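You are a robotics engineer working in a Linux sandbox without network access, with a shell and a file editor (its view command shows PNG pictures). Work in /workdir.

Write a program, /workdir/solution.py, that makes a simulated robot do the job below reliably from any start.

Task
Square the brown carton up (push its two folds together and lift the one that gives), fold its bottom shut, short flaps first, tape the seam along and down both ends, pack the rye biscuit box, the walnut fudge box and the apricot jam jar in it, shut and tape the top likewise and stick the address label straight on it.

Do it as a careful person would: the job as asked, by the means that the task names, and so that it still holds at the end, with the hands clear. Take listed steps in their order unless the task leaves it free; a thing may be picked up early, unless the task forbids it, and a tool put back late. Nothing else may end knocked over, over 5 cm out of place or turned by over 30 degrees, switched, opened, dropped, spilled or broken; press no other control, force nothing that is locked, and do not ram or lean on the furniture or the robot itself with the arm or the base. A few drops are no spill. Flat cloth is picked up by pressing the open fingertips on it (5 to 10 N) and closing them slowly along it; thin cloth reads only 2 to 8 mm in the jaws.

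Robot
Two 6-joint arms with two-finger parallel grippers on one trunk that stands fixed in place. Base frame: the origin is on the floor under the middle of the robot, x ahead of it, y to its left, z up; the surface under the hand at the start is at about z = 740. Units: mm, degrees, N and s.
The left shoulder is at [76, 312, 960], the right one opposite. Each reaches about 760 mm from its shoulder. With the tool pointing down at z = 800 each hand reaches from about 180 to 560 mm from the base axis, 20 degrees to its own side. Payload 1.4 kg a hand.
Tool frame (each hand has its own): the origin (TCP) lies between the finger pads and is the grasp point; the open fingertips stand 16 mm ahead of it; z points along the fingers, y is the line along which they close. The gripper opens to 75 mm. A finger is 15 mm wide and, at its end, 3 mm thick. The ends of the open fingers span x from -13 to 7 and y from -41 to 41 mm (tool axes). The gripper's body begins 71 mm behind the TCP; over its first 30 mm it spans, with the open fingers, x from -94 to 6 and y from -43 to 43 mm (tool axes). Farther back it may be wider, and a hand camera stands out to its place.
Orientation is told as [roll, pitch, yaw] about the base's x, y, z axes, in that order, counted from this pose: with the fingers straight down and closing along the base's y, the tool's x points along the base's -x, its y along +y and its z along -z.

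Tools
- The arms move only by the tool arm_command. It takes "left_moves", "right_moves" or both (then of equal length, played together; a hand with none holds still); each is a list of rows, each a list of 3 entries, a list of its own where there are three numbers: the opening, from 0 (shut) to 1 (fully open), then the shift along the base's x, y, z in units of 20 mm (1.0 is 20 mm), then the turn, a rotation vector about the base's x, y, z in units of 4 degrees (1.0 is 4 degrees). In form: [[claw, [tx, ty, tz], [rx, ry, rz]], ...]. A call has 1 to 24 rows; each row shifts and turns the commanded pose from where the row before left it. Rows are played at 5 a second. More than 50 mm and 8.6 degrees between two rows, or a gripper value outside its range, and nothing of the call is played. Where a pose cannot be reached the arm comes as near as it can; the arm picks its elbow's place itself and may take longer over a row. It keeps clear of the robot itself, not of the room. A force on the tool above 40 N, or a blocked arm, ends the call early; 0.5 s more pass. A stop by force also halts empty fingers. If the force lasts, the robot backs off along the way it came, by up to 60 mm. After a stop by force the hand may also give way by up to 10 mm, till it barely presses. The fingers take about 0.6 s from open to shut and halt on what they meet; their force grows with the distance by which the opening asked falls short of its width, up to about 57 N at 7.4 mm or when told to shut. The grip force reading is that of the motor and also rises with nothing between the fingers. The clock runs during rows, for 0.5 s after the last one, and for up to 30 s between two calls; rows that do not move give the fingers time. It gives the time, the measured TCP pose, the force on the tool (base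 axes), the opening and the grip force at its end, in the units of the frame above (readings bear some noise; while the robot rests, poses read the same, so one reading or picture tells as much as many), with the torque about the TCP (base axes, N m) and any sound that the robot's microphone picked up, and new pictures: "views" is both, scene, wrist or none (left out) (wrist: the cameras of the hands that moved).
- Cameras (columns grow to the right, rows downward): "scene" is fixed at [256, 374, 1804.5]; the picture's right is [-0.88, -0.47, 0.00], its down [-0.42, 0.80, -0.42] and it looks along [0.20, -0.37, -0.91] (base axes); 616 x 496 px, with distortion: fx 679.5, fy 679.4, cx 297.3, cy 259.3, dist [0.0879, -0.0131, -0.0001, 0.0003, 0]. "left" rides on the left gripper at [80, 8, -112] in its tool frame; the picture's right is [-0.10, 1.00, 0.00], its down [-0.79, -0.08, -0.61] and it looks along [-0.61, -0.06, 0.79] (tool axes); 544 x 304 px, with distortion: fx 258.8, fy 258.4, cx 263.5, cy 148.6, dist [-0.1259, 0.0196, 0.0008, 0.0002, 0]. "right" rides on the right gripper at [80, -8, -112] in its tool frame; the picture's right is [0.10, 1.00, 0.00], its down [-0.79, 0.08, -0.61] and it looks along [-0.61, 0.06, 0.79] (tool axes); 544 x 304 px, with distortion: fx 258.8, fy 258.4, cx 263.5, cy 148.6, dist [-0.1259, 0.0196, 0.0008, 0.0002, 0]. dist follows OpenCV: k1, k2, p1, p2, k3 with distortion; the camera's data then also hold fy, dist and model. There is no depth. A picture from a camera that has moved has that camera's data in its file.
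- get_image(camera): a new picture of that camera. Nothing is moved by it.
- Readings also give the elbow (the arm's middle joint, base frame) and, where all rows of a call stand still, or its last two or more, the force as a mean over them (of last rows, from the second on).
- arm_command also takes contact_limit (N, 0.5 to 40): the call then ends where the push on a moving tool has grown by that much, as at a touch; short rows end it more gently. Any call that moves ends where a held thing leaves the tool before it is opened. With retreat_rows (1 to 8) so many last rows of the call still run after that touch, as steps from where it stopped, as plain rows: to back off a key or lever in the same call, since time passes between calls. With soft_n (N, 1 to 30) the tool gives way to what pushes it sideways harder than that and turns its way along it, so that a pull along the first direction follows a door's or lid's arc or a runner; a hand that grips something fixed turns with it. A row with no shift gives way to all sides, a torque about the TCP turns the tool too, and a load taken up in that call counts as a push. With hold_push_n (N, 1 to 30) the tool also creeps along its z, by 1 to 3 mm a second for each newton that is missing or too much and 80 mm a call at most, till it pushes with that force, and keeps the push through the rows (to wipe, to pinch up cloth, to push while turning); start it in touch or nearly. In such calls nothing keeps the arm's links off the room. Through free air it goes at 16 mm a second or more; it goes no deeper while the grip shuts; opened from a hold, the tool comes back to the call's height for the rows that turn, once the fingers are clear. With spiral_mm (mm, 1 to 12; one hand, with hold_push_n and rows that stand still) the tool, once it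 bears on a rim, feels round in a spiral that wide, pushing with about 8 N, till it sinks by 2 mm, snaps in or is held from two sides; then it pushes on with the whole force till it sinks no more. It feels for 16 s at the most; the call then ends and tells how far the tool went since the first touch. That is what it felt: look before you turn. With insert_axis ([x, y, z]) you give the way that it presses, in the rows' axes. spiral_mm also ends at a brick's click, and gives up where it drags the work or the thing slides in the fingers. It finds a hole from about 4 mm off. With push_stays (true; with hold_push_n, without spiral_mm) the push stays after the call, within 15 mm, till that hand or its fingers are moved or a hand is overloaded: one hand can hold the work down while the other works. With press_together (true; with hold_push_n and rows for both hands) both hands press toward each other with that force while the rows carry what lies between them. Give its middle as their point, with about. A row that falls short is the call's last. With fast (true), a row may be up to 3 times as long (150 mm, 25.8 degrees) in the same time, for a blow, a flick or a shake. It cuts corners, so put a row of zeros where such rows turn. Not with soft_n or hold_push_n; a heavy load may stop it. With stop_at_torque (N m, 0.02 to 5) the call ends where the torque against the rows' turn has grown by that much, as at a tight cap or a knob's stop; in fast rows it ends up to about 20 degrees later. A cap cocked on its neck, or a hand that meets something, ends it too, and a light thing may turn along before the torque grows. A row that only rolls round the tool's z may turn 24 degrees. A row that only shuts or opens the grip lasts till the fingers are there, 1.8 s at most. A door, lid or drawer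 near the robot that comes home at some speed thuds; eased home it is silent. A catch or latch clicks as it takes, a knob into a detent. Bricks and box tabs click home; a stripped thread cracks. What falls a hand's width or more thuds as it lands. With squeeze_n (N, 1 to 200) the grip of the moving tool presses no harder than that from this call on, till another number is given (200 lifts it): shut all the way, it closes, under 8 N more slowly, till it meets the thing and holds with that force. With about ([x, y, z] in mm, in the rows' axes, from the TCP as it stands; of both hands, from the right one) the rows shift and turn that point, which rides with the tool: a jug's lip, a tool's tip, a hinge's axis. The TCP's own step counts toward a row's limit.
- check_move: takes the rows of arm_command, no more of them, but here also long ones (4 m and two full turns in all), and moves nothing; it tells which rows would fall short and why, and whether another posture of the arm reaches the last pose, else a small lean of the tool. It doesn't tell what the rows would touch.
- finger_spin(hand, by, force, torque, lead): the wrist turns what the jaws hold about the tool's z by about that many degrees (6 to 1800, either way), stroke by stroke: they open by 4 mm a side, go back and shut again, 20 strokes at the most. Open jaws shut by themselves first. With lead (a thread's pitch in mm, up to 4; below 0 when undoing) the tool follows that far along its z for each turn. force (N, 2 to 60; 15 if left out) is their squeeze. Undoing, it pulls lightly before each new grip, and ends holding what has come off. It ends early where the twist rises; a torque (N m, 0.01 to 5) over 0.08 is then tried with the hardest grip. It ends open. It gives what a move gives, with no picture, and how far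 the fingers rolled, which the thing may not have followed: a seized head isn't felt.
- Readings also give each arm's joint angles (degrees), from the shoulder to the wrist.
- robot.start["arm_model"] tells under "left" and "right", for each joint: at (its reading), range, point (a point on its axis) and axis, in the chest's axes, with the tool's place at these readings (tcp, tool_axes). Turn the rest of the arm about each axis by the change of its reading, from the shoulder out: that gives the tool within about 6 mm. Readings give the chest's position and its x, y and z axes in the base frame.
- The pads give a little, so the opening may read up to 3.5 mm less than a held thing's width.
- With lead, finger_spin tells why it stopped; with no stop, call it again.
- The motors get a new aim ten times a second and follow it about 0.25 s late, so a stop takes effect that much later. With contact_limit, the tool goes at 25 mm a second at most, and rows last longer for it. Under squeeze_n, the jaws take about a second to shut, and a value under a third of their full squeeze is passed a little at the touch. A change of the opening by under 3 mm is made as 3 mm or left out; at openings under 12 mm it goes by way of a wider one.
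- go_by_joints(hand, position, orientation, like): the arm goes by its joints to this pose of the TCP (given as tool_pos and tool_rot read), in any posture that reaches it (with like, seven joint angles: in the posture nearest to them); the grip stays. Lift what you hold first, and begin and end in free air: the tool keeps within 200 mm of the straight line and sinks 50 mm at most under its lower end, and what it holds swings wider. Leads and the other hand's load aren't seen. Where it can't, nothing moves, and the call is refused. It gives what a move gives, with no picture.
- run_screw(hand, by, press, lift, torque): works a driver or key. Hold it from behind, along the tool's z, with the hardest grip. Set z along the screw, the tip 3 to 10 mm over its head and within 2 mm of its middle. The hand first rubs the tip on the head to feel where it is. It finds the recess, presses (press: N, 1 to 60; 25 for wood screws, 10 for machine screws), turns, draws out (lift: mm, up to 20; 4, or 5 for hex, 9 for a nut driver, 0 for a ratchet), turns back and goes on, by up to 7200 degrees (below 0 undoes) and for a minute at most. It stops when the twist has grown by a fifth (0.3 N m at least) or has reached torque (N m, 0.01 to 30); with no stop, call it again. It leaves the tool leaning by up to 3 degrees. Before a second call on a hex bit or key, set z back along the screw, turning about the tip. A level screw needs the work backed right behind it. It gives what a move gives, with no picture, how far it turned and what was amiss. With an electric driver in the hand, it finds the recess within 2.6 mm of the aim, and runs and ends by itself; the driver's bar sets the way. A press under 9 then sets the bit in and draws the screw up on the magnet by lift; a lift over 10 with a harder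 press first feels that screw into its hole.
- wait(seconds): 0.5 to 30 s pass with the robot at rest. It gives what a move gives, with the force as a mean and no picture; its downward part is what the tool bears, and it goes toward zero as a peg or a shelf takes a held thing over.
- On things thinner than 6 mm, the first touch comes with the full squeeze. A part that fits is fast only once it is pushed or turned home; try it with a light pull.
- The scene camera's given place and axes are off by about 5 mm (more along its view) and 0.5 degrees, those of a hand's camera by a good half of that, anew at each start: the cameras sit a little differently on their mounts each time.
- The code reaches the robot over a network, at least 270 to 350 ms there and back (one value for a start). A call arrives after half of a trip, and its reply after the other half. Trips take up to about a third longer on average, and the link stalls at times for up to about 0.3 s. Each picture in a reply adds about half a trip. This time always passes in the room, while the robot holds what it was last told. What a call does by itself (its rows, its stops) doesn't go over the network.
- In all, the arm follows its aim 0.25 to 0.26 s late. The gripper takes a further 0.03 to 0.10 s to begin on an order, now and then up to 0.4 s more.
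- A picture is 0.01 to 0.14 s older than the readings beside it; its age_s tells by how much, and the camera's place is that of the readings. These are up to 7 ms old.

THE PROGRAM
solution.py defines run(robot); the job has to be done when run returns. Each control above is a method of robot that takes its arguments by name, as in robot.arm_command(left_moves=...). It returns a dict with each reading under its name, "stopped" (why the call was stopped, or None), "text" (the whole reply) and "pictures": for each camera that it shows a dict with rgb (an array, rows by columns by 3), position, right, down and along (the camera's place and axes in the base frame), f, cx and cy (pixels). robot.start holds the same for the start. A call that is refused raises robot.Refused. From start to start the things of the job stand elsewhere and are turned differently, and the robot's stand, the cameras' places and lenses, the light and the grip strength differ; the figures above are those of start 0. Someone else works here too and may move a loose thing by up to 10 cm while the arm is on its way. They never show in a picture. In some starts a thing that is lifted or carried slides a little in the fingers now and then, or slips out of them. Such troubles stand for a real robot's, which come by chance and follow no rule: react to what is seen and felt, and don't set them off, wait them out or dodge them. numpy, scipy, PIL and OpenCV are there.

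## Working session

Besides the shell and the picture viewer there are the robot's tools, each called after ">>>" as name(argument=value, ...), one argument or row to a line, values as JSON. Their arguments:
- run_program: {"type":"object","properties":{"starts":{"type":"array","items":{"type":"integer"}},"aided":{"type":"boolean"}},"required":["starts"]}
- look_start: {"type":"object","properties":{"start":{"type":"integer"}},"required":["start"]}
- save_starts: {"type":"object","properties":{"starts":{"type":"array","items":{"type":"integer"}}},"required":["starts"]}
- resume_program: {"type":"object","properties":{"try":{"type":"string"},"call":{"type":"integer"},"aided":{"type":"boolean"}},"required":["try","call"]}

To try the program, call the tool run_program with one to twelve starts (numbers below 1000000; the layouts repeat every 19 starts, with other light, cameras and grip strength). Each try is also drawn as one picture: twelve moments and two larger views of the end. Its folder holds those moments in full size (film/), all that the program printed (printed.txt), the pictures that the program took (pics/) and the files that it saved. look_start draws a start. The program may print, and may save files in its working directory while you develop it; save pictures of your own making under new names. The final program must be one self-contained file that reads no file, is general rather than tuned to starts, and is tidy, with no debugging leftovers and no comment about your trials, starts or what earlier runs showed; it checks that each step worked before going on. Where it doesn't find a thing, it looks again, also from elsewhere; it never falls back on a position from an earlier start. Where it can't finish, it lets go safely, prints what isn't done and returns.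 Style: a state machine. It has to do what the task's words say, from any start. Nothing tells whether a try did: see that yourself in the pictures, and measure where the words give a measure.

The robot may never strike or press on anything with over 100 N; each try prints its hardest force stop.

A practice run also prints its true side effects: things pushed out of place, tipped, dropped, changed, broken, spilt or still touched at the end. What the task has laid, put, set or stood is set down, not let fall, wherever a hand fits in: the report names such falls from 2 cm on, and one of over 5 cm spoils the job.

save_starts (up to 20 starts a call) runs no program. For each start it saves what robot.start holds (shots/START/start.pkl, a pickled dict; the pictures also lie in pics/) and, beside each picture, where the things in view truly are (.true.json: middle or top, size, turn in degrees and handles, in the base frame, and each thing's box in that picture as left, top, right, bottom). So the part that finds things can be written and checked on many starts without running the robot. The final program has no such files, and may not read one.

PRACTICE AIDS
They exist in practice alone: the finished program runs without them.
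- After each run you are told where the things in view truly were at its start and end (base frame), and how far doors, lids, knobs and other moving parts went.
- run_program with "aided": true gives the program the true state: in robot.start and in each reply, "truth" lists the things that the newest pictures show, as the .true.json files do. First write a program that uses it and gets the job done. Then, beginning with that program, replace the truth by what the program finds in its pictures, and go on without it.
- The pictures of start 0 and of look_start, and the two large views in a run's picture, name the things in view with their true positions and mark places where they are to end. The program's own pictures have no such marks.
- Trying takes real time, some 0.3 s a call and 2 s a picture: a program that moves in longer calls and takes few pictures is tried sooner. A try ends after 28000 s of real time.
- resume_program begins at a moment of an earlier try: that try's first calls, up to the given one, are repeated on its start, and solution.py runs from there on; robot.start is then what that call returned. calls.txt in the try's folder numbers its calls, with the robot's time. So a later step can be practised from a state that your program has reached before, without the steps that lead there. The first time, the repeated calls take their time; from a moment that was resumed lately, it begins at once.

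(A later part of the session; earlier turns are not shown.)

```bash
cd /workdir; cat src/a_arms.py
```

```text
"""Square a carton up, shut and tape it, pack it and label it, with two arms.

Lengths are in mm, angles in degrees, forces in N. The parts, in order: geometry,
the arms, the cameras, what is known of the room, and the job as a state machine.
"""
from collections import Counter, namedtuple
from itertools import product

import cv2
import numpy as np
from scipy.ndimage import gaussian_filter1d
from scipy.sparse.csgraph import dijkstra
from scipy.spatial.transform import Rotation


class Trouble(Exception):
    """A step did not work."""


class Blocked(Trouble):
    """An arm met something."""


# ---------------------------------------------------------------- geometry

X, Y, Z = np.eye(3)
DOWN = np.diag([-1., 1., -1.])
TABLE = 740.

# aim: where the tool is to be once the joints have given way, if that is not p.
Pose = namedtuple('Pose', 'p R grip aim', defaults=(None, None, None))
Block = namedtuple('Block', 'mid axes half stuff')


def vec(*values):
    return np.array(values, float)


def norm(v):
    return np.linalg.norm(v, axis=-1)


def unit(v):
    return np.asarray(v, float) / norm(v)


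def at_most(v, length):
    return v * min(1, length / max(norm(v), 1e-9))


def sin(angle):
    return np.sin(np.radians(angle))


def cos(angle):
    return np.cos(np.radians(angle))


def atan2(y, x):
    return np.degrees(np.arctan2(y, x))


def wrap(angle, period=360):
    return (angle + period / 2) % period - period / 2


def ramp(x, zero, one):
    return np.clip((x - zero) / (one - zero), 0, 1)


def turn(rotvec):
    return cv2.Rodrigues(np.radians(rotvec).astype(float))[0]


def turn_of(R):
    return np.degrees(Rotation.from_matrix(R).as_rotvec())


def rot(axis, angle):
    return turn(unit(axis) * angle)


def heading(azimuth, dip=0):
    return vec(cos(azimuth) * cos(dip), sin(azimuth) * cos(dip), -sin(dip))


def frame(z, y=None, x=None):
    """Axes with the given z, and y or x as near to the given one as can be."""
    z = unit(z)
    if y is None:
        y = np.cross(z, x)
    y = unit(y - z * (y @ z))
    return np.column_stack([np.cross(y, z), y, z])


def block(mid, size, stuff='other', axes=np.eye(3)):
    return Block(np.asarray(mid, float), axes, np.asarray(size, float) / 2, stuff)


def drum(mid, radius, height, stuff):
    return [block(mid, (1.966 * radius, .526 * radius, height), stuff, rot(Z, t)) for t in range(0, 180, 30)]


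def sheet(corner, u, v, thickness=3.5):
    normal = unit(np.cross(u, v))
    axes = np.column_stack([unit(u), unit(v), normal])
    return block(corner + (u + v) / 2, (norm(u), norm(v), thickness), 'card', axes)


def moved(blocks, p, R):
    return [Block(p + R @ b.mid, R @ b.axes, b.half, b.stuff) for b in blocks]


def stacked(blocks):
    return [np.array([b[i] for b in blocks]) for i in range(3)]


def scatter(blocks):
    """Points all over the blocks' middle planes."""
    grid = np.array(list(product(np.linspace(-1, 1, 7), np.linspace(-1, 1, 5), [0])))
    return np.vstack([b.mid + (grid * b.half) @ b.axes.T for b in blocks])


def distances(points, blocks):
    """From each point to the nearest block; below zero inside it."""
    mid, axes, half = stacked(blocks)
    local = points @ axes.transpose(1, 0, 2).reshape(3, -1) - np.einsum('bi,bij->bj', mid, axes).ravel()
    out = np.abs(local.reshape(points.shape[:-1] + (-1, 3))) - half
    return (norm(np.maximum(out, 0)) + np.minimum(out.max(-1), 0)).min(-1)


# ---------------------------------------------------------------- the arms

HANDS = ('left', 'right')
SIDE = {'left': 1, 'right': -1}
OTHER = {'left': 'right', 'right': 'left'}
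LIMITS = np.array([[-148, 173], [-88, 118], [2, 175], [-88, 88], [2, 178], [-118, 118]], float)
STIFFNESS = vec(300, 280, 300, 15, 14, 11)  # N m per radian
UPPER_ARM, FOREARM, ELBOW_BEND = 264., np.hypot(245, 60), atan2(60, 245)
OPENING = 75.
FINGER_BALLS = 16
PLATFORM = block((-80, 0, 435), (450, 860, 870))
# The robot keeps its arms this far from its platform and mast.
BODY = [block((-63, 0, 440), (484, 860, 880)), block((-60, 0, 1300), (150, 150, 900))]


def solve(hand, p, R):
    """Joint angles for a pose, and by how many degrees they stay inside their limits."""
    side = SIDE[hand]
    wrist = p - 166.3 * R[:, 2] - 44 * R[:, 0] - (60, 300 * side, 960)
    swivel = atan2(wrist[1], wrist[0])
    local = rot(Z, -swivel) @ R
    yaw = atan2(local[1, 2], np.hypot(local[0, 2], local[2, 2]))
    pitch = atan2(-local[2, 2], local[0, 2])
    rest = (rot(Y, pitch) @ rot(Z, yaw)).T @ local
    out, up = norm(wrist[:2]) - 20 - 74 * cos(pitch), wrist[2] + 74 * sin(pitch)
    span = max(np.hypot(out, up), 20)
    shoulder, elbow = np.degrees(np.arccos(np.clip([
        (UPPER_ARM ** 2 + span ** 2 - FOREARM ** 2) / (2 * UPPER_ARM * span),
        (UPPER_ARM ** 2 + FOREARM ** 2 - span ** 2) / (2 * UPPER_ARM * FOREARM)], -1, 1)))
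    lift = 90 - atan2(up, out) - shoulder
    fore = lift + 90 - elbow + ELBOW_BEND
    roll = atan2(rest[2, 1], rest[1, 1])
    q = vec(-side * swivel, lift, 90 + fore - lift, pitch - fore, 90 + side * yaw, -side * roll)
    slack = min((q - LIMITS[:, 0]).min(), (LIMITS[:, 1] - q).min(), .6 * (UPPER_ARM + FOREARM - span))
    return q, slack


def slack(hand, pose):
    return solve(hand, pose.p, pose.R)[1]


def chain(hand, q):
    """For rows of joint angles: the TCP, the tool's axes, and a point and the axis of each joint."""
    side = SIDE[hand]
    q = np.atleast_2d(q) - (0, 0, 90, 0, 90, 0)
    links = (((0, 0, 0), -side * Z), ((20, 0, 0), Y), ((0, 0, 264), Y),
             ((245, 0, 60), Y), ((74, 0, 0), side * Z), ((0, 0, 0), -side * X))
    at, R, points, axes = vec(60, 300 * side, 960), np.tile(np.eye(3), (len(q), 1, 1)), [], []
    for angles, (step, axis) in zip(q.T, links):
        at = at + R @ vec(*step)
        points.append(at)
        axes.append(R @ axis)
        R = R @ Rotation.from_rotvec(np.radians(angles)[:, None] * axis).as_matrix()
    R = R @ rot(Y, 90)
    return at + R @ vec(44, 0, 166.3), R, np.stack(points, 1), np.stack(axes, 1)


def pose_of(hand, q):
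    p, R = chain(hand, q)[:2]
    return Pose(p[0], R[0])


def offset_pose(hand, pose, offsets):
    return pose_of(hand, solve(hand, pose.p, pose.R)[0] + offsets)


def within_limits(hand, pose):
    """The pose, tilted about its TCP as far as the wrist's limits call for."""
    for _ in range(4):
        q = solve(hand, pose.p, pose.R)[0]
        allowed = np.clip(q, LIMITS[:, 0] + 1.5, LIMITS[:, 1] - 1.5)
        if np.abs(allowed - q)[3:].max() > .3:
            pose = pose._replace(R=pose_of(hand, allowed).R)
    return pose


def pushing(hand, pose, *loads):
    """What to command so that the soft joints leave the tool at pose while it exerts loads (force, point)."""
    q = solve(hand, pose.p, pose.R)[0]
    points, axes = (part[0] for part in chain(hand, q)[2:])
    torque = sum((np.cross(at - points, force) * axes).sum(1) for force, at in loads) / 1000
    return pose_of(hand, q + np.degrees(torque / STIFFNESS))._replace(grip=pose.grip, aim=pose.p)


def tip_corner(R, along, grip=0):
    """The corner of the fingertips that leads along that direction, in tool axes."""
    local = R.T @ along
    return vec(7 if local[0] > 0 else -13, (3 + grip * OPENING / 2) * np.sign(local[1]), 16)


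def balls(hand, q, grip, load=()):
    """Middles and radii of balls that cover the arm, for rows of joint angles."""
    half = grip * OPENING / 2
    finger = ((-3, 2, 9, 9), (-6, 4, -6, 13), (-28, 4, -10, 11), (-8, 7, -28, 15), (-48, 6, -30, 14),
              (-10, 9, -54, 17), (-42, 9, -54, 17), (-76, 9, -54, 17))
    tool = [(x, s * (half + y), z, r) for x, y, z, r in finger for s in (1, -1)]
    tool += [(x, y, -80, 19) for x in (-78, -44, -10) for y in (-29, 0, 29)]
    tool += [(-80, 0, -106, 20), (-44, 0, -115, 35), (-44, 0, -150, 35)]
    tool += [(x, 8 * SIDE[hand], -112, r) for x, r in ((10, 11), (32, 11), (54, 11), (80, 21))]
    tool = np.array(tool + list(load), float)
    p, R, points, _ = chain(hand, q)
    middles, radii = [p[:, None] + tool[:, :3] @ R.transpose(0, 2, 1)], list(tool[:, 3])
    for a, b, count, radius in ((4, 3, 3, 37), (3, 2, 7, 36), (2, 1, 7, 38)):
        along = np.linspace(0, 1, count)[:, None]
        middles.append(points[:, a, None] + (points[:, b, None] - points[:, a, None]) * along)
        radii += [radius] * count
    return np.concatenate(middles, 1), np.array(radii)


def gaps(balls_a, balls_b):
    """For each row and each of the first balls, how far it is from the nearest of the second."""
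    (a, radii_a), (b, radii_b) = balls_a, balls_b
    squares = (a ** 2).sum(-1)[..., None] + (b ** 2).sum(-1)[:, None] - 2 * a @ b.transpose(0, 2, 1)
    return (np.sqrt(np.maximum(squares, 0)) - radii_b).min(-1) - radii_a


def room(steps, blocks, load=(), enough=25):
    """The least that the arms have to spare over steps of poses, to their limits, the blocks and each other.

    The load is the right hand's.
    """
    least, covers = enough, {}
    for hand in HANDS:
        rows = [i for i, step in enumerate(steps) if hand in step]
        if rows:
            q, spare = zip(*(solve(hand, *steps[i][hand][:2]) for i in rows))
            grip = max(steps[i][hand].grip or 0 for i in rows)
            middles, radii = balls(hand, np.array(q), grip, load if hand == 'right' else ())
            covers[hand] = (np.array(rows), middles, radii)
            least = min(least, 2 * min(spare), (distances(middles, blocks + BODY) - radii).min(),
                        (middles[..., 2] - radii)[:, FINGER_BALLS:].min() - TABLE)
    if len(covers) == 2:
        _, *both = np.intersect1d(covers['left'][0], covers['right'][0], return_indices=True)
        if len(both[0]):
            pair = [(middles[rows, FINGER_BALLS:], radii[FINGER_BALLS:])
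                    for rows, (_, middles, radii) in zip(both, covers.values())]
            least = min(least, gaps(*pair).min())
    return least


def arm_blocks(hand, pose, pad):
    """The arm as the cameras see it; the fingers and their base come first."""
    blocks = []
    for s in (1, -1):
        for z, back in ((8, -20), (-8, -38), (-24, -58), (-40, -80), (-60, -95)):
            thick = 3 + (24 - z) * .27
            mid = ((back + 7) / 2, s * (pose.grip * OPENING + thick) / 2, z)
            blocks.append(block(mid, vec(7 - back, thick, 18) + pad))
    blocks += [block((-44, 0, -82), vec(104, 96, 30) + pad), block((-44, 0, -150), vec(66, 66, 120) + pad),
               block((35, 8 * SIDE[hand], -112), vec(120, 24, 26) + pad)]
    blocks = moved(blocks, pose.p, pose.R)
    points = chain(hand, solve(hand, pose.p, pose.R)[0])[2][0]
    for a, b in zip(points[1:4], points[2:5]):
        axes = frame(b - a, y=np.cross(b - a, Z) + 1e-6)
        blocks.append(block((a + b) / 2, vec(80, 90, norm(b - a) + 50) + pad, axes=axes))
    return blocks


class Arms:
    """Both arms, in true poses: the joints' offsets are taken out of readings and commands."""

    def __init__(self, robot):
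        self.robot = robot
        self.reply = robot.start
        self.offsets = {hand: np.zeros(6) for hand in HANDS}
        self.trim = {hand: np.zeros(3) for hand in HANDS}
        self.load = {hand: () for hand in HANDS}
        self.sent = {hand: self.reading(hand) for hand in HANDS}
        self.heard = ''
        self.random = np.random.default_rng(0)

    def gap(self, hand):
        return self.reply[hand + '_finger_gap']

    def force(self, hand):
        return vec(*self.reply[hand + '_ft_force'])

    def reading(self, hand):
        R = Rotation.from_euler('xyz', self.reply[hand + '_tool_rot'], degrees=True).as_matrix() @ DOWN
        return Pose(vec(*self.reply[hand + '_tool_pos']), R, float(np.clip(self.gap(hand) / OPENING, 0, 1)))

    def pose(self, hand):
        reading = self.reading(hand)
        return offset_pose(hand, reading, self.offsets[hand])._replace(grip=reading.grip)

    def goal(self, hand):
        return offset_pose(hand, self.sent[hand], self.offsets[hand])._replace(grip=self.sent[hand].grip)

    def wait(self, seconds):
        self.reply = self.robot.wait(seconds=seconds)

    def play(self, tracks, **options):
        """Plays one pose a row for each hand; tells whether a touch that was asked for ended it."""
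        count = max(map(len, tracks.values()))
        for first in range(0, count, 24):
            moves, sent = {}, dict(self.sent)
            for hand, track in tracks.items():
                rows = moves[hand + '_moves'] = []
                for i in range(first, min(first + 24, count)):
                    pose = track[min(i, len(track) - 1)]
                    new = within_limits(hand, offset_pose(hand, pose, -self.offsets[hand]))._replace(grip=float(pose.grip))
                    shift, swing = at_most(new.p - sent[hand].p, 49), at_most(turn_of(new.R @ sent[hand].R.T), 8.5)
                    rows.append([new.grip, (shift / 20).tolist(), (swing / 4).tolist()])
                    sent[hand] = Pose(sent[hand].p + shift, turn(swing) @ sent[hand].R, new.grip)
            self.reply = self.robot.arm_command(**moves, **options)
            self.sent = sent
            text, stopped = self.reply['text'], self.reply['stopped']
            self.heard += ' '.join(line for line in text.split('\n') if 'heard' in line)
            for hand in tracks:
                if stopped or 'hand out of reach' in text:
                    self.sent[hand] = self.reading(hand)._replace(grip=sent[hand].grip)
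            if stopped and 'contact_limit' in options:
                return True
            if stopped:
                raise Blocked(str(stopped))
        return False

    def move(self, step=30, swing=7, rest=0, learn=0, **given):
        """Goes straight through the poses given for each hand, both in step.

        learn is the share of the last pose's miss that is added to the moves that follow.
        """
        ways = {hand: given.pop(hand) for hand in HANDS if hand in given}
        ways = {hand: way if isinstance(way, list) else [way] for hand, way in ways.items()}
        now = {hand: self.goal(hand) for hand in ways}
        tracks = {hand: [] for hand in ways}
        for k in range(max(map(len, ways.values()))):
            to = {}
            for hand, way in ways.items():
                p, R, grip, _ = way[min(k, len(way) - 1)]
                to[hand] = Pose(now[hand].p if p is None else p + self.trim[hand],
                                now[hand].R if R is None else R, now[hand].grip if grip is None else grip)
            turns = {hand: turn_of(to[hand].R @ now[hand].R.T) for hand in ways}
            need = max(max(norm(to[hand].p - now[hand].p) / step, norm(turns[hand]) / swing) for hand in ways)
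            count = max(int(np.ceil(need - .01)), 1)
            for hand in ways:
                for part in np.arange(1, count + 1) / count:
                    p = now[hand].p + (to[hand].p - now[hand].p) * part
                    tracks[hand].append(Pose(p, turn(turns[hand] * part) @ now[hand].R, to[hand].grip))
            now = to
        touched = self.play({hand: track + track[-1:] * rest for hand, track in tracks.items()}, **given)
        if learn and not touched:
            for hand, way in ways.items():
                self.correct(hand, way[-1], learn)
        return touched

    def together(self, steps, **options):
        return self.move(**{hand: [step[hand] for step in steps] for hand in steps[0]}, **options)

    def correct(self, hand, pose, share):
        if pose.p is not None:
            miss = (pose.p if pose.aim is None else pose.aim) - self.pose(hand).p
            self.trim[hand] = at_most(self.trim[hand] + share * miss, 16)

    def shift(self, hand, by, grip=None, **options):
        return self.move(**{hand: Pose(self.goal(hand).p - self.trim[hand] + by, None, grip)}, **options)

    def jaws(self, hand, grip, **options):
        self.move(**{hand: Pose(None, None, grip)}, rest=2, **options)

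    def clearance(self, hand, q, grip, blocks):
        """For rows of joint angles, how far each of the arm's balls is from the blocks and the other arm."""
        middles, radii = mine = balls(hand, q, grip, self.load[hand])
        other = self.pose(OTHER[hand])
        theirs = balls(OTHER[hand], solve(OTHER[hand], other.p, other.R)[0], other.grip, self.load[OTHER[hand]])
        things = np.minimum(distances(middles, blocks + BODY), middles[..., 2] - TABLE) - radii
        return np.minimum(things, gaps(mine, theirs))

    def route(self, hand, start, end, blocks):
        """Joint angles to pass through on a way that keeps clear of everything."""
        grip = max(start.grip, end.grip)
        ends = np.array([solve(hand, pose.p, pose.R)[0] for pose in (start, end)])
        at_ends = self.clearance(hand, ends, grip, blocks)
        weights = vec(6, 6, 5, 4, 3.5, 2)

        def free(q, margin):
            away = norm((q[:, None] - ends) * weights)[..., None]
            need = np.minimum((at_ends - 3 + .12 * away).min(1), margin)
            return (self.clearance(hand, q, grip, blocks) >= need).all(1)

        def between(a, b):
            return np.linspace(a, b, int(norm((b - a) * weights) / 14) + 2)

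        nodes = list(ends)
        for pose in (start, end):
            for by in (Z * 45, Z * 110, -pose.R[:, 2] * 45, -pose.R[:, 2] * 100):
                nodes.append(np.clip(solve(hand, pose.p + by, pose.R)[0], LIMITS[:, 0] + 3, LIMITS[:, 1] - 3))
        for margin, spread in ((22, 8), (20, 16), (14, 28), (8, 20), (2, 35)):
            line = ends[0] + (ends[1] - ends[0]) * self.random.uniform(-.1, 1.1, (90, 1))
            drawn = line + self.random.normal(size=(90, 6)) * spread + vec(0, -.6, 0, 0, 0, 0) * spread
            drawn = np.vstack([nodes[2:], np.clip(drawn, LIMITS[:, 0] + 3, LIMITS[:, 1] - 3)])
            graph = np.vstack([ends, drawn[free(drawn, margin)]])
            cost, tried = norm((graph[:, None] - graph) * weights) + 15, set()
            for _ in range(120):
                length, before = dijkstra(cost, indices=1, return_predecessors=True)
                if not np.isfinite(length[0]):
                    break
                way = [0]
                while way[-1] != 1:
                    way.append(before[way[-1]])
                for a, b in zip(way, way[1:]):
                    if (a, b) not in tried and not free(between(graph[a], graph[b]), margin).all():
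                        cost[a, b] = cost[b, a] = 0
                        break
                    tried.add((a, b))
                else:
                    return graph[way]
        raise Trouble(f'the {hand} arm finds no free way')

    def travel(self, hand, pose, blocks, step=35):
        """Goes to a pose through free air, round the blocks, and notes by how much it missed."""
        start = self.goal(hand)
        pose = within_limits(hand, pose)._replace(grip=start.grip if pose.grip is None else pose.grip)
        if slack(hand, pose) < 0:
            raise Trouble(f'the {hand} arm cannot reach its place')
        way = self.route(hand, start, pose, blocks)
        p, R = chain(hand, np.vstack([np.linspace(a, b, 100) for a, b in zip(way, way[1:])]))[:2]
        moves, swings = norm(np.diff(p, axis=0)), norm(turn_of(R[1:] @ R[:-1].transpose(0, 2, 1)))
        gone = np.cumsum(np.maximum(moves, 3 * swings))
        pace = np.minimum(1, .4 + np.minimum(gone, gone[-1] - gone) / 120)
        rows = np.cumsum(np.maximum(moves / step, swings / 7.5) / pace)
        picks = np.searchsorted(rows, np.linspace(0, rows[-1], int(rows[-1]) + 2)[1:-1])
        track = [Pose(p[i], R[i], pose.grip) for i in (*picks, -1)]
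        self.trim[hand] = np.zeros(3)
        self.play({hand: track})
        self.correct(hand, pose, .9)
```

```bash
cd /workdir; cat src/c_poses.py
```

```text
# ---------------------------------------------------------------- how the hands meet the carton

def touching(hand, point, R, force, grip=0, tip=None):
    """The pose that puts a point of the fingertips on that point and pushes there."""
    pose = Pose(point - R @ (tip_corner(R, force, grip) if tip is None else tip), R, grip)
    return pushing(hand, pose, (force, point))


def gun_grip(roller, axes, grip=0):
    """The right hand on the handle of the gun, with the hand's camera over the roll."""
    return Pose(roller + axes @ vec(-175, 33.5, -5), axes @ np.diag([1., -1, -1]) @ rot(Y, 8), grip)


def gun_balls():
    """Balls that cover the gun, in the axes of the hand that holds it."""
    parts = ([(x, 33.5, 0, 17) for x in range(-283, -155, 20)] + [(0, 0, z, 14) for z in (-16, 0, 16)]
             + [(-103.5 + 36 * cos(t), 58.5 + 36 * sin(t), z, 21) for t in range(0, 360, 45) for z in (-10, 10)]
             + [(-30, 21, z, 16) for z in (-14, 14)])
    grip = gun_grip(np.zeros(3), np.eye(3))
    return [(*((part[:3] - grip.p) @ grip.R), part[3]) for part in parts]


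class Sleeve:
    """The carton while it lies: u runs from its left fold to the right one, v away from the robot."""

    def __init__(self, x, y, yaw, along=0, tilts=((0, 30), (0, 30))):
        self.u, self.v = heading(yaw), heading(yaw + 90)
        self.origin = vec(x, y, TABLE) + self.v * along
        self.upright = rot(Z, yaw + 90) @ DOWN
        self.pitch = {hand: rot(self.u, pitch) for hand, (pitch, _) in zip(HANDS, tilts)}
        self.lean = {hand: lean for hand, (_, lean) in zip(HANDS, tilts)}
        self.felt = {hand: 0 for hand in HANDS}

    def edge(self, hand, R):
        return vec(np.interp(R[2, 0], (-.1, .1), (7, -13)), -3 * SIDE[hand], 16)

    def finger(self, hand, u, z, force=0):
        """The leading edge of a shut hand's fingertips at that place, pushing toward the other hand."""
        side = SIDE[hand]
        R = self.pitch[hand] @ rot(self.v, -side * self.lean[hand]) @ self.upright
        point = self.origin + self.u * (u + self.felt[hand]) + Z * z
        return touching(hand, point, R, side * force * self.u, 0, self.edge(hand, R))

    def beside(self, out, heights):
        return {hand: self.finger(hand, u - SIDE[hand] * out, z) for hand, u, z in zip(HANDS, (-101, 251), heights)}

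    def squeezed(self, angle, force, heights):
        """Both folds pushed together, where their layers meet, while the right one rises."""
        return {'left': self.finger('left', -101 + .3 * force, heights[0], force),
                'right': self.finger('right', 101 + 150 * cos(angle) - .3 * force,
                                     heights[1] + 150 * sin(angle) - 5 - angle / 12, force)}

    def pressing(self, z, force=0, drag=np.zeros(3)):
        """Both hands on top of the flat carton."""
        return {hand: touching(hand, self.origin + self.u * u + Z * (z + 10 + u / 100),
                               self.pitch[hand] @ rot(self.v, -SIDE[hand] * 12) @ self.upright,
                               drag * force - Z * (force + .01))
                for hand, u in zip(HANDS, (-20, 150))}

    def astride(self, angle, shift, press=0, out=0):
        """The right hand's fingers on both sides of the raised fold."""
        R = rot(self.v, 24) @ self.pitch['right'] @ self.upright
        u = shift + out + 103 + (150 - 12 / sin(angle)) * cos(angle)
        tip = vec(np.interp(R[2, 0], (-.1, .1), (7, -13)), -22, 16)
        return Pose(self.origin + self.u * u + Z * (150 * sin(angle) - 11 - press) - R @ tip, R, 44 / OPENING)

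    def opened(self, angle, shift):
        return {'left': self.finger('left', shift - 102, np.interp(angle, (40, 90), (7, 12))), 'right': self.astride(angle, shift)}


def upper_hinge(x, y, yaw, angle):
    """The hinge of the lying carton's upper flap on the robot's side."""
    return vec(x, y, TABLE + 1 + 2 * WIDE * sin(angle)) + heading(yaw) * WIDE * cos(angle) - heading(yaw + 90) * 53


def flap_pinch(hinge, azimuth, angle, grip=0, reach=52):
    """The right hand on a flap that leans toward it, at that angle over the level."""
    along = heading(azimuth, angle)
    return Pose(hinge - along * reach, frame(along, x=heading(azimuth - 90)), grip)


def scooping(hinge, azimuth, angle):
    """The way on which the right hand's lower finger gets under a level flap."""
    pinch = flap_pinch(hinge, azimuth, angle, .85)
    lower = pinch.R[:, 2] * 16 - heading(azimuth, angle - 90) * pinch.grip * OPENING / 2
    return [pinch._replace(p=hinge - heading(azimuth) * out + Z * z - lower)
            for out, z in ((92, 35), (92, -14), (66, -24))] + [pinch]


def crease(angle, reach):
    """The force that holds a flap at that angle."""
    return np.interp(angle, (0, 12, 100), (0, 340, 420)) / reach


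class Rim:
    """The upright carton's upper end: s runs along the seam to the near end, o to the left, z up from the hinges."""

    def __init__(self, end, x, y, seam, skew=0):
        self.end, self.seam, self.skew = end, seam, skew
        self.middle, self.axes = vec(x, y, RIM[end]), seam_axes(seam)
        self.a, self.d = self.axes[:, 0], self.axes[:, 1]

    def at(self, s, o, z):
        return self.middle + self.axes @ vec(s, o, z)

    def way(self, s, o, z):
        return self.axes @ vec(s, o, z)

    def flap(self, name, angle, reach, along, gap):
        """A point on the outer face of a flap, and the direction that folds it."""
        across = self.way(sin(self.skew), cos(self.skew), 0)
        sign = 1 if name in ('near', 'left') else -1
        if name in ('near', 'far'):
            hinge, out = self.at(sign * LONG, 0, -4) + across * along, sign * np.cross(Z, across)
        else:
            hinge, out = self.at(along, 0, 0) + sign * WIDE * across, sign * self.d
        normal = out * cos(angle) + Z * sin(angle)
        return hinge + (Z * cos(angle) - out * sin(angle)) * reach + normal * gap, -normal

    def from_near(self, dip, roll=0):
        return rot(self.a, roll) @ frame(heading(self.seam + 180, dip), y=self.d)

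    def from_right(self, dip, roll=0):
        return rot(self.d, roll) @ frame(heading(self.seam - 90, dip), y=self.a)

    def tipped(self, tilt, last_angle, lift=0):
        """The right hand on the left flap while the carton is tilted on the lower edge of its right side."""
        hinge = self.at(0, 154 * sin(tilt) - 181 * cos(tilt) - WIDE, 181 * sin(tilt) + 154 * cos(tilt) - 182 + lift)
        return flap_pinch(hinge, self.seam - 90, np.interp(tilt, (55, 90), (70, last_angle)))

    def spreading(self, out, z, force=0):
        """Both hands inside, bearing outward on the long flaps."""
        left, right, half = self.from_near(58, 18), self.from_right(52), WIDE * cos(self.skew) + out
        return {'left': touching('left', self.at(15, half, z), left, self.d * force, 0, vec(-3, 11, -12)),
                'right': touching('right', self.at(15, -half, z), right, -self.d * force, 0, vec(7, 0, -12))}

    def on_near(self, angle, gap=0, reach=None, effort=1):
        reach = reach or np.interp(angle, (50, 90), (61, 50))
        point, way = self.flap('near', angle, reach, np.interp(angle, (45, 80), (-5, 16)), gap)
        R = self.from_near(np.interp(angle, (15, 45, 85), (22, 32, 44)), np.interp(angle, (30, 80), (0, 6)))
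        return touching('left', point, R, way * (crease(angle, reach) * effort + .01))

    def on_far(self, angle, gap=0):
        point, way = self.flap('far', angle, 60, np.interp(angle, (35, 70), (-5, -32)), gap)
        R = self.from_right(np.interp(angle, (0, 40, 90), (42, 50, 67)), np.interp(angle, (0, 60), (12, 20)))
        return touching('right', point, R, way * crease(angle, 60), 1, vec(7, -37.5, 16))

    def fork(self, z, roll=0, force=(0, 0, 0)):
        """The right hand's open fingers, one on each short flap."""
        R = self.from_right(70, roll)
        return pushing('right', Pose(self.at(-38.5, -36, z) - R @ vec(7, -38.5, 16), R, 1),
                       (self.way(*force), self.at(0, -36, z)))

    def pinch_left(self, angle, grip=0, back=0, lower=3, dip=None):
        """The left hand's fingers round the near edge of the left flap."""
        bend = rot(self.a, -angle)
        R = bend @ self.from_near(dip or (30 if self.end == 'top' else 22))
        hinge = self.at(88 + WIDE * sin(self.skew), WIDE * cos(self.skew), -lower)
        return Pose(hinge + bend @ Z * 54 - R[:, 2] * back, R, grip)

    def on_left(self, angle, gap=0, effort=0, force=(0, 0, 0)):
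        point, way = self.flap('left', angle, 60, 66, gap)
        push = way * crease(angle, 60) * effort + self.way(*force)
        return touching('left', point, self.from_near(45, 14), push, 0, vec(7, 0, 16))

    def on_right(self, angle, gap=0, effort=0, force=(0, 0, 0)):
        point, way = self.flap('right', angle, 60, np.interp(angle, (20, 45, 70, 90), (48, 35, 12, 0)), gap)
        R = self.from_right(np.interp(angle, (15, 45, 90), (18, 32, 52)), 15)
        push = way * crease(angle, 60) * effort + self.way(*force)
        return touching('right', point, R, push, 0, tip_corner(R, way))

    def holding(self, z, force=0, o=0, grip=.8):
        """The left hand's open fingers, one on each long flap."""
        return touching('left', self.at(80, o, z), self.from_near(52), -Z * force, grip, vec(7, 0, 16))

    def holding_aside(self, z, force=0):
        """The left hand on the taped part of the left flap, leaning out of the gun's way."""
        R = frame(self.way(-.7, -.8, -1), x=self.a)
        return touching('left', self.at(20, 55, z), R, -Z * (force + .01))

    def taping(self, s, z, lean, along=0, up=0, o=0):
        """The gun's roller at that place, its handle leaning toward the near end."""
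        roller, x = self.at(s, o, z), -self.a * sin(lean) - Z * cos(lean)
        axes = np.column_stack([x, np.cross(x, self.d), -self.d])
        return pushing('right', gun_grip(roller, axes),
                       (self.way(along, 0, up), roller), (Z * 4.5, roller + axes @ vec(-120, 45, 0)))

    def between(self, s, z, gap=0, force=0, weight=0):
        """A fingertip of each hand on the long walls, so that the carton can swing between them."""
        axes = {'left': frame(self.way(-.58, -.66, -.48), y=self.way(0, 1, -.6)),
                'right': frame(self.way(.3, .8, -.5), y=self.a)}
        return {hand: touching(hand, self.at(s, SIDE[hand] * (WIDE + 2 + gap), z - self.middle[2]), R,
                               -SIDE[hand] * self.d * force + Z * weight, 0, tip_corner(R, -SIDE[hand] * self.d))
                for hand, R in axes.items()}

    def inside(self, s, o, z, dip, tilt=0):
        """The left hand over or in the carton, leaning so that its fingers point to the left."""
        return Pose(self.at(s, o, z - self.middle[2]), self.from_near(dip, -tilt))
```

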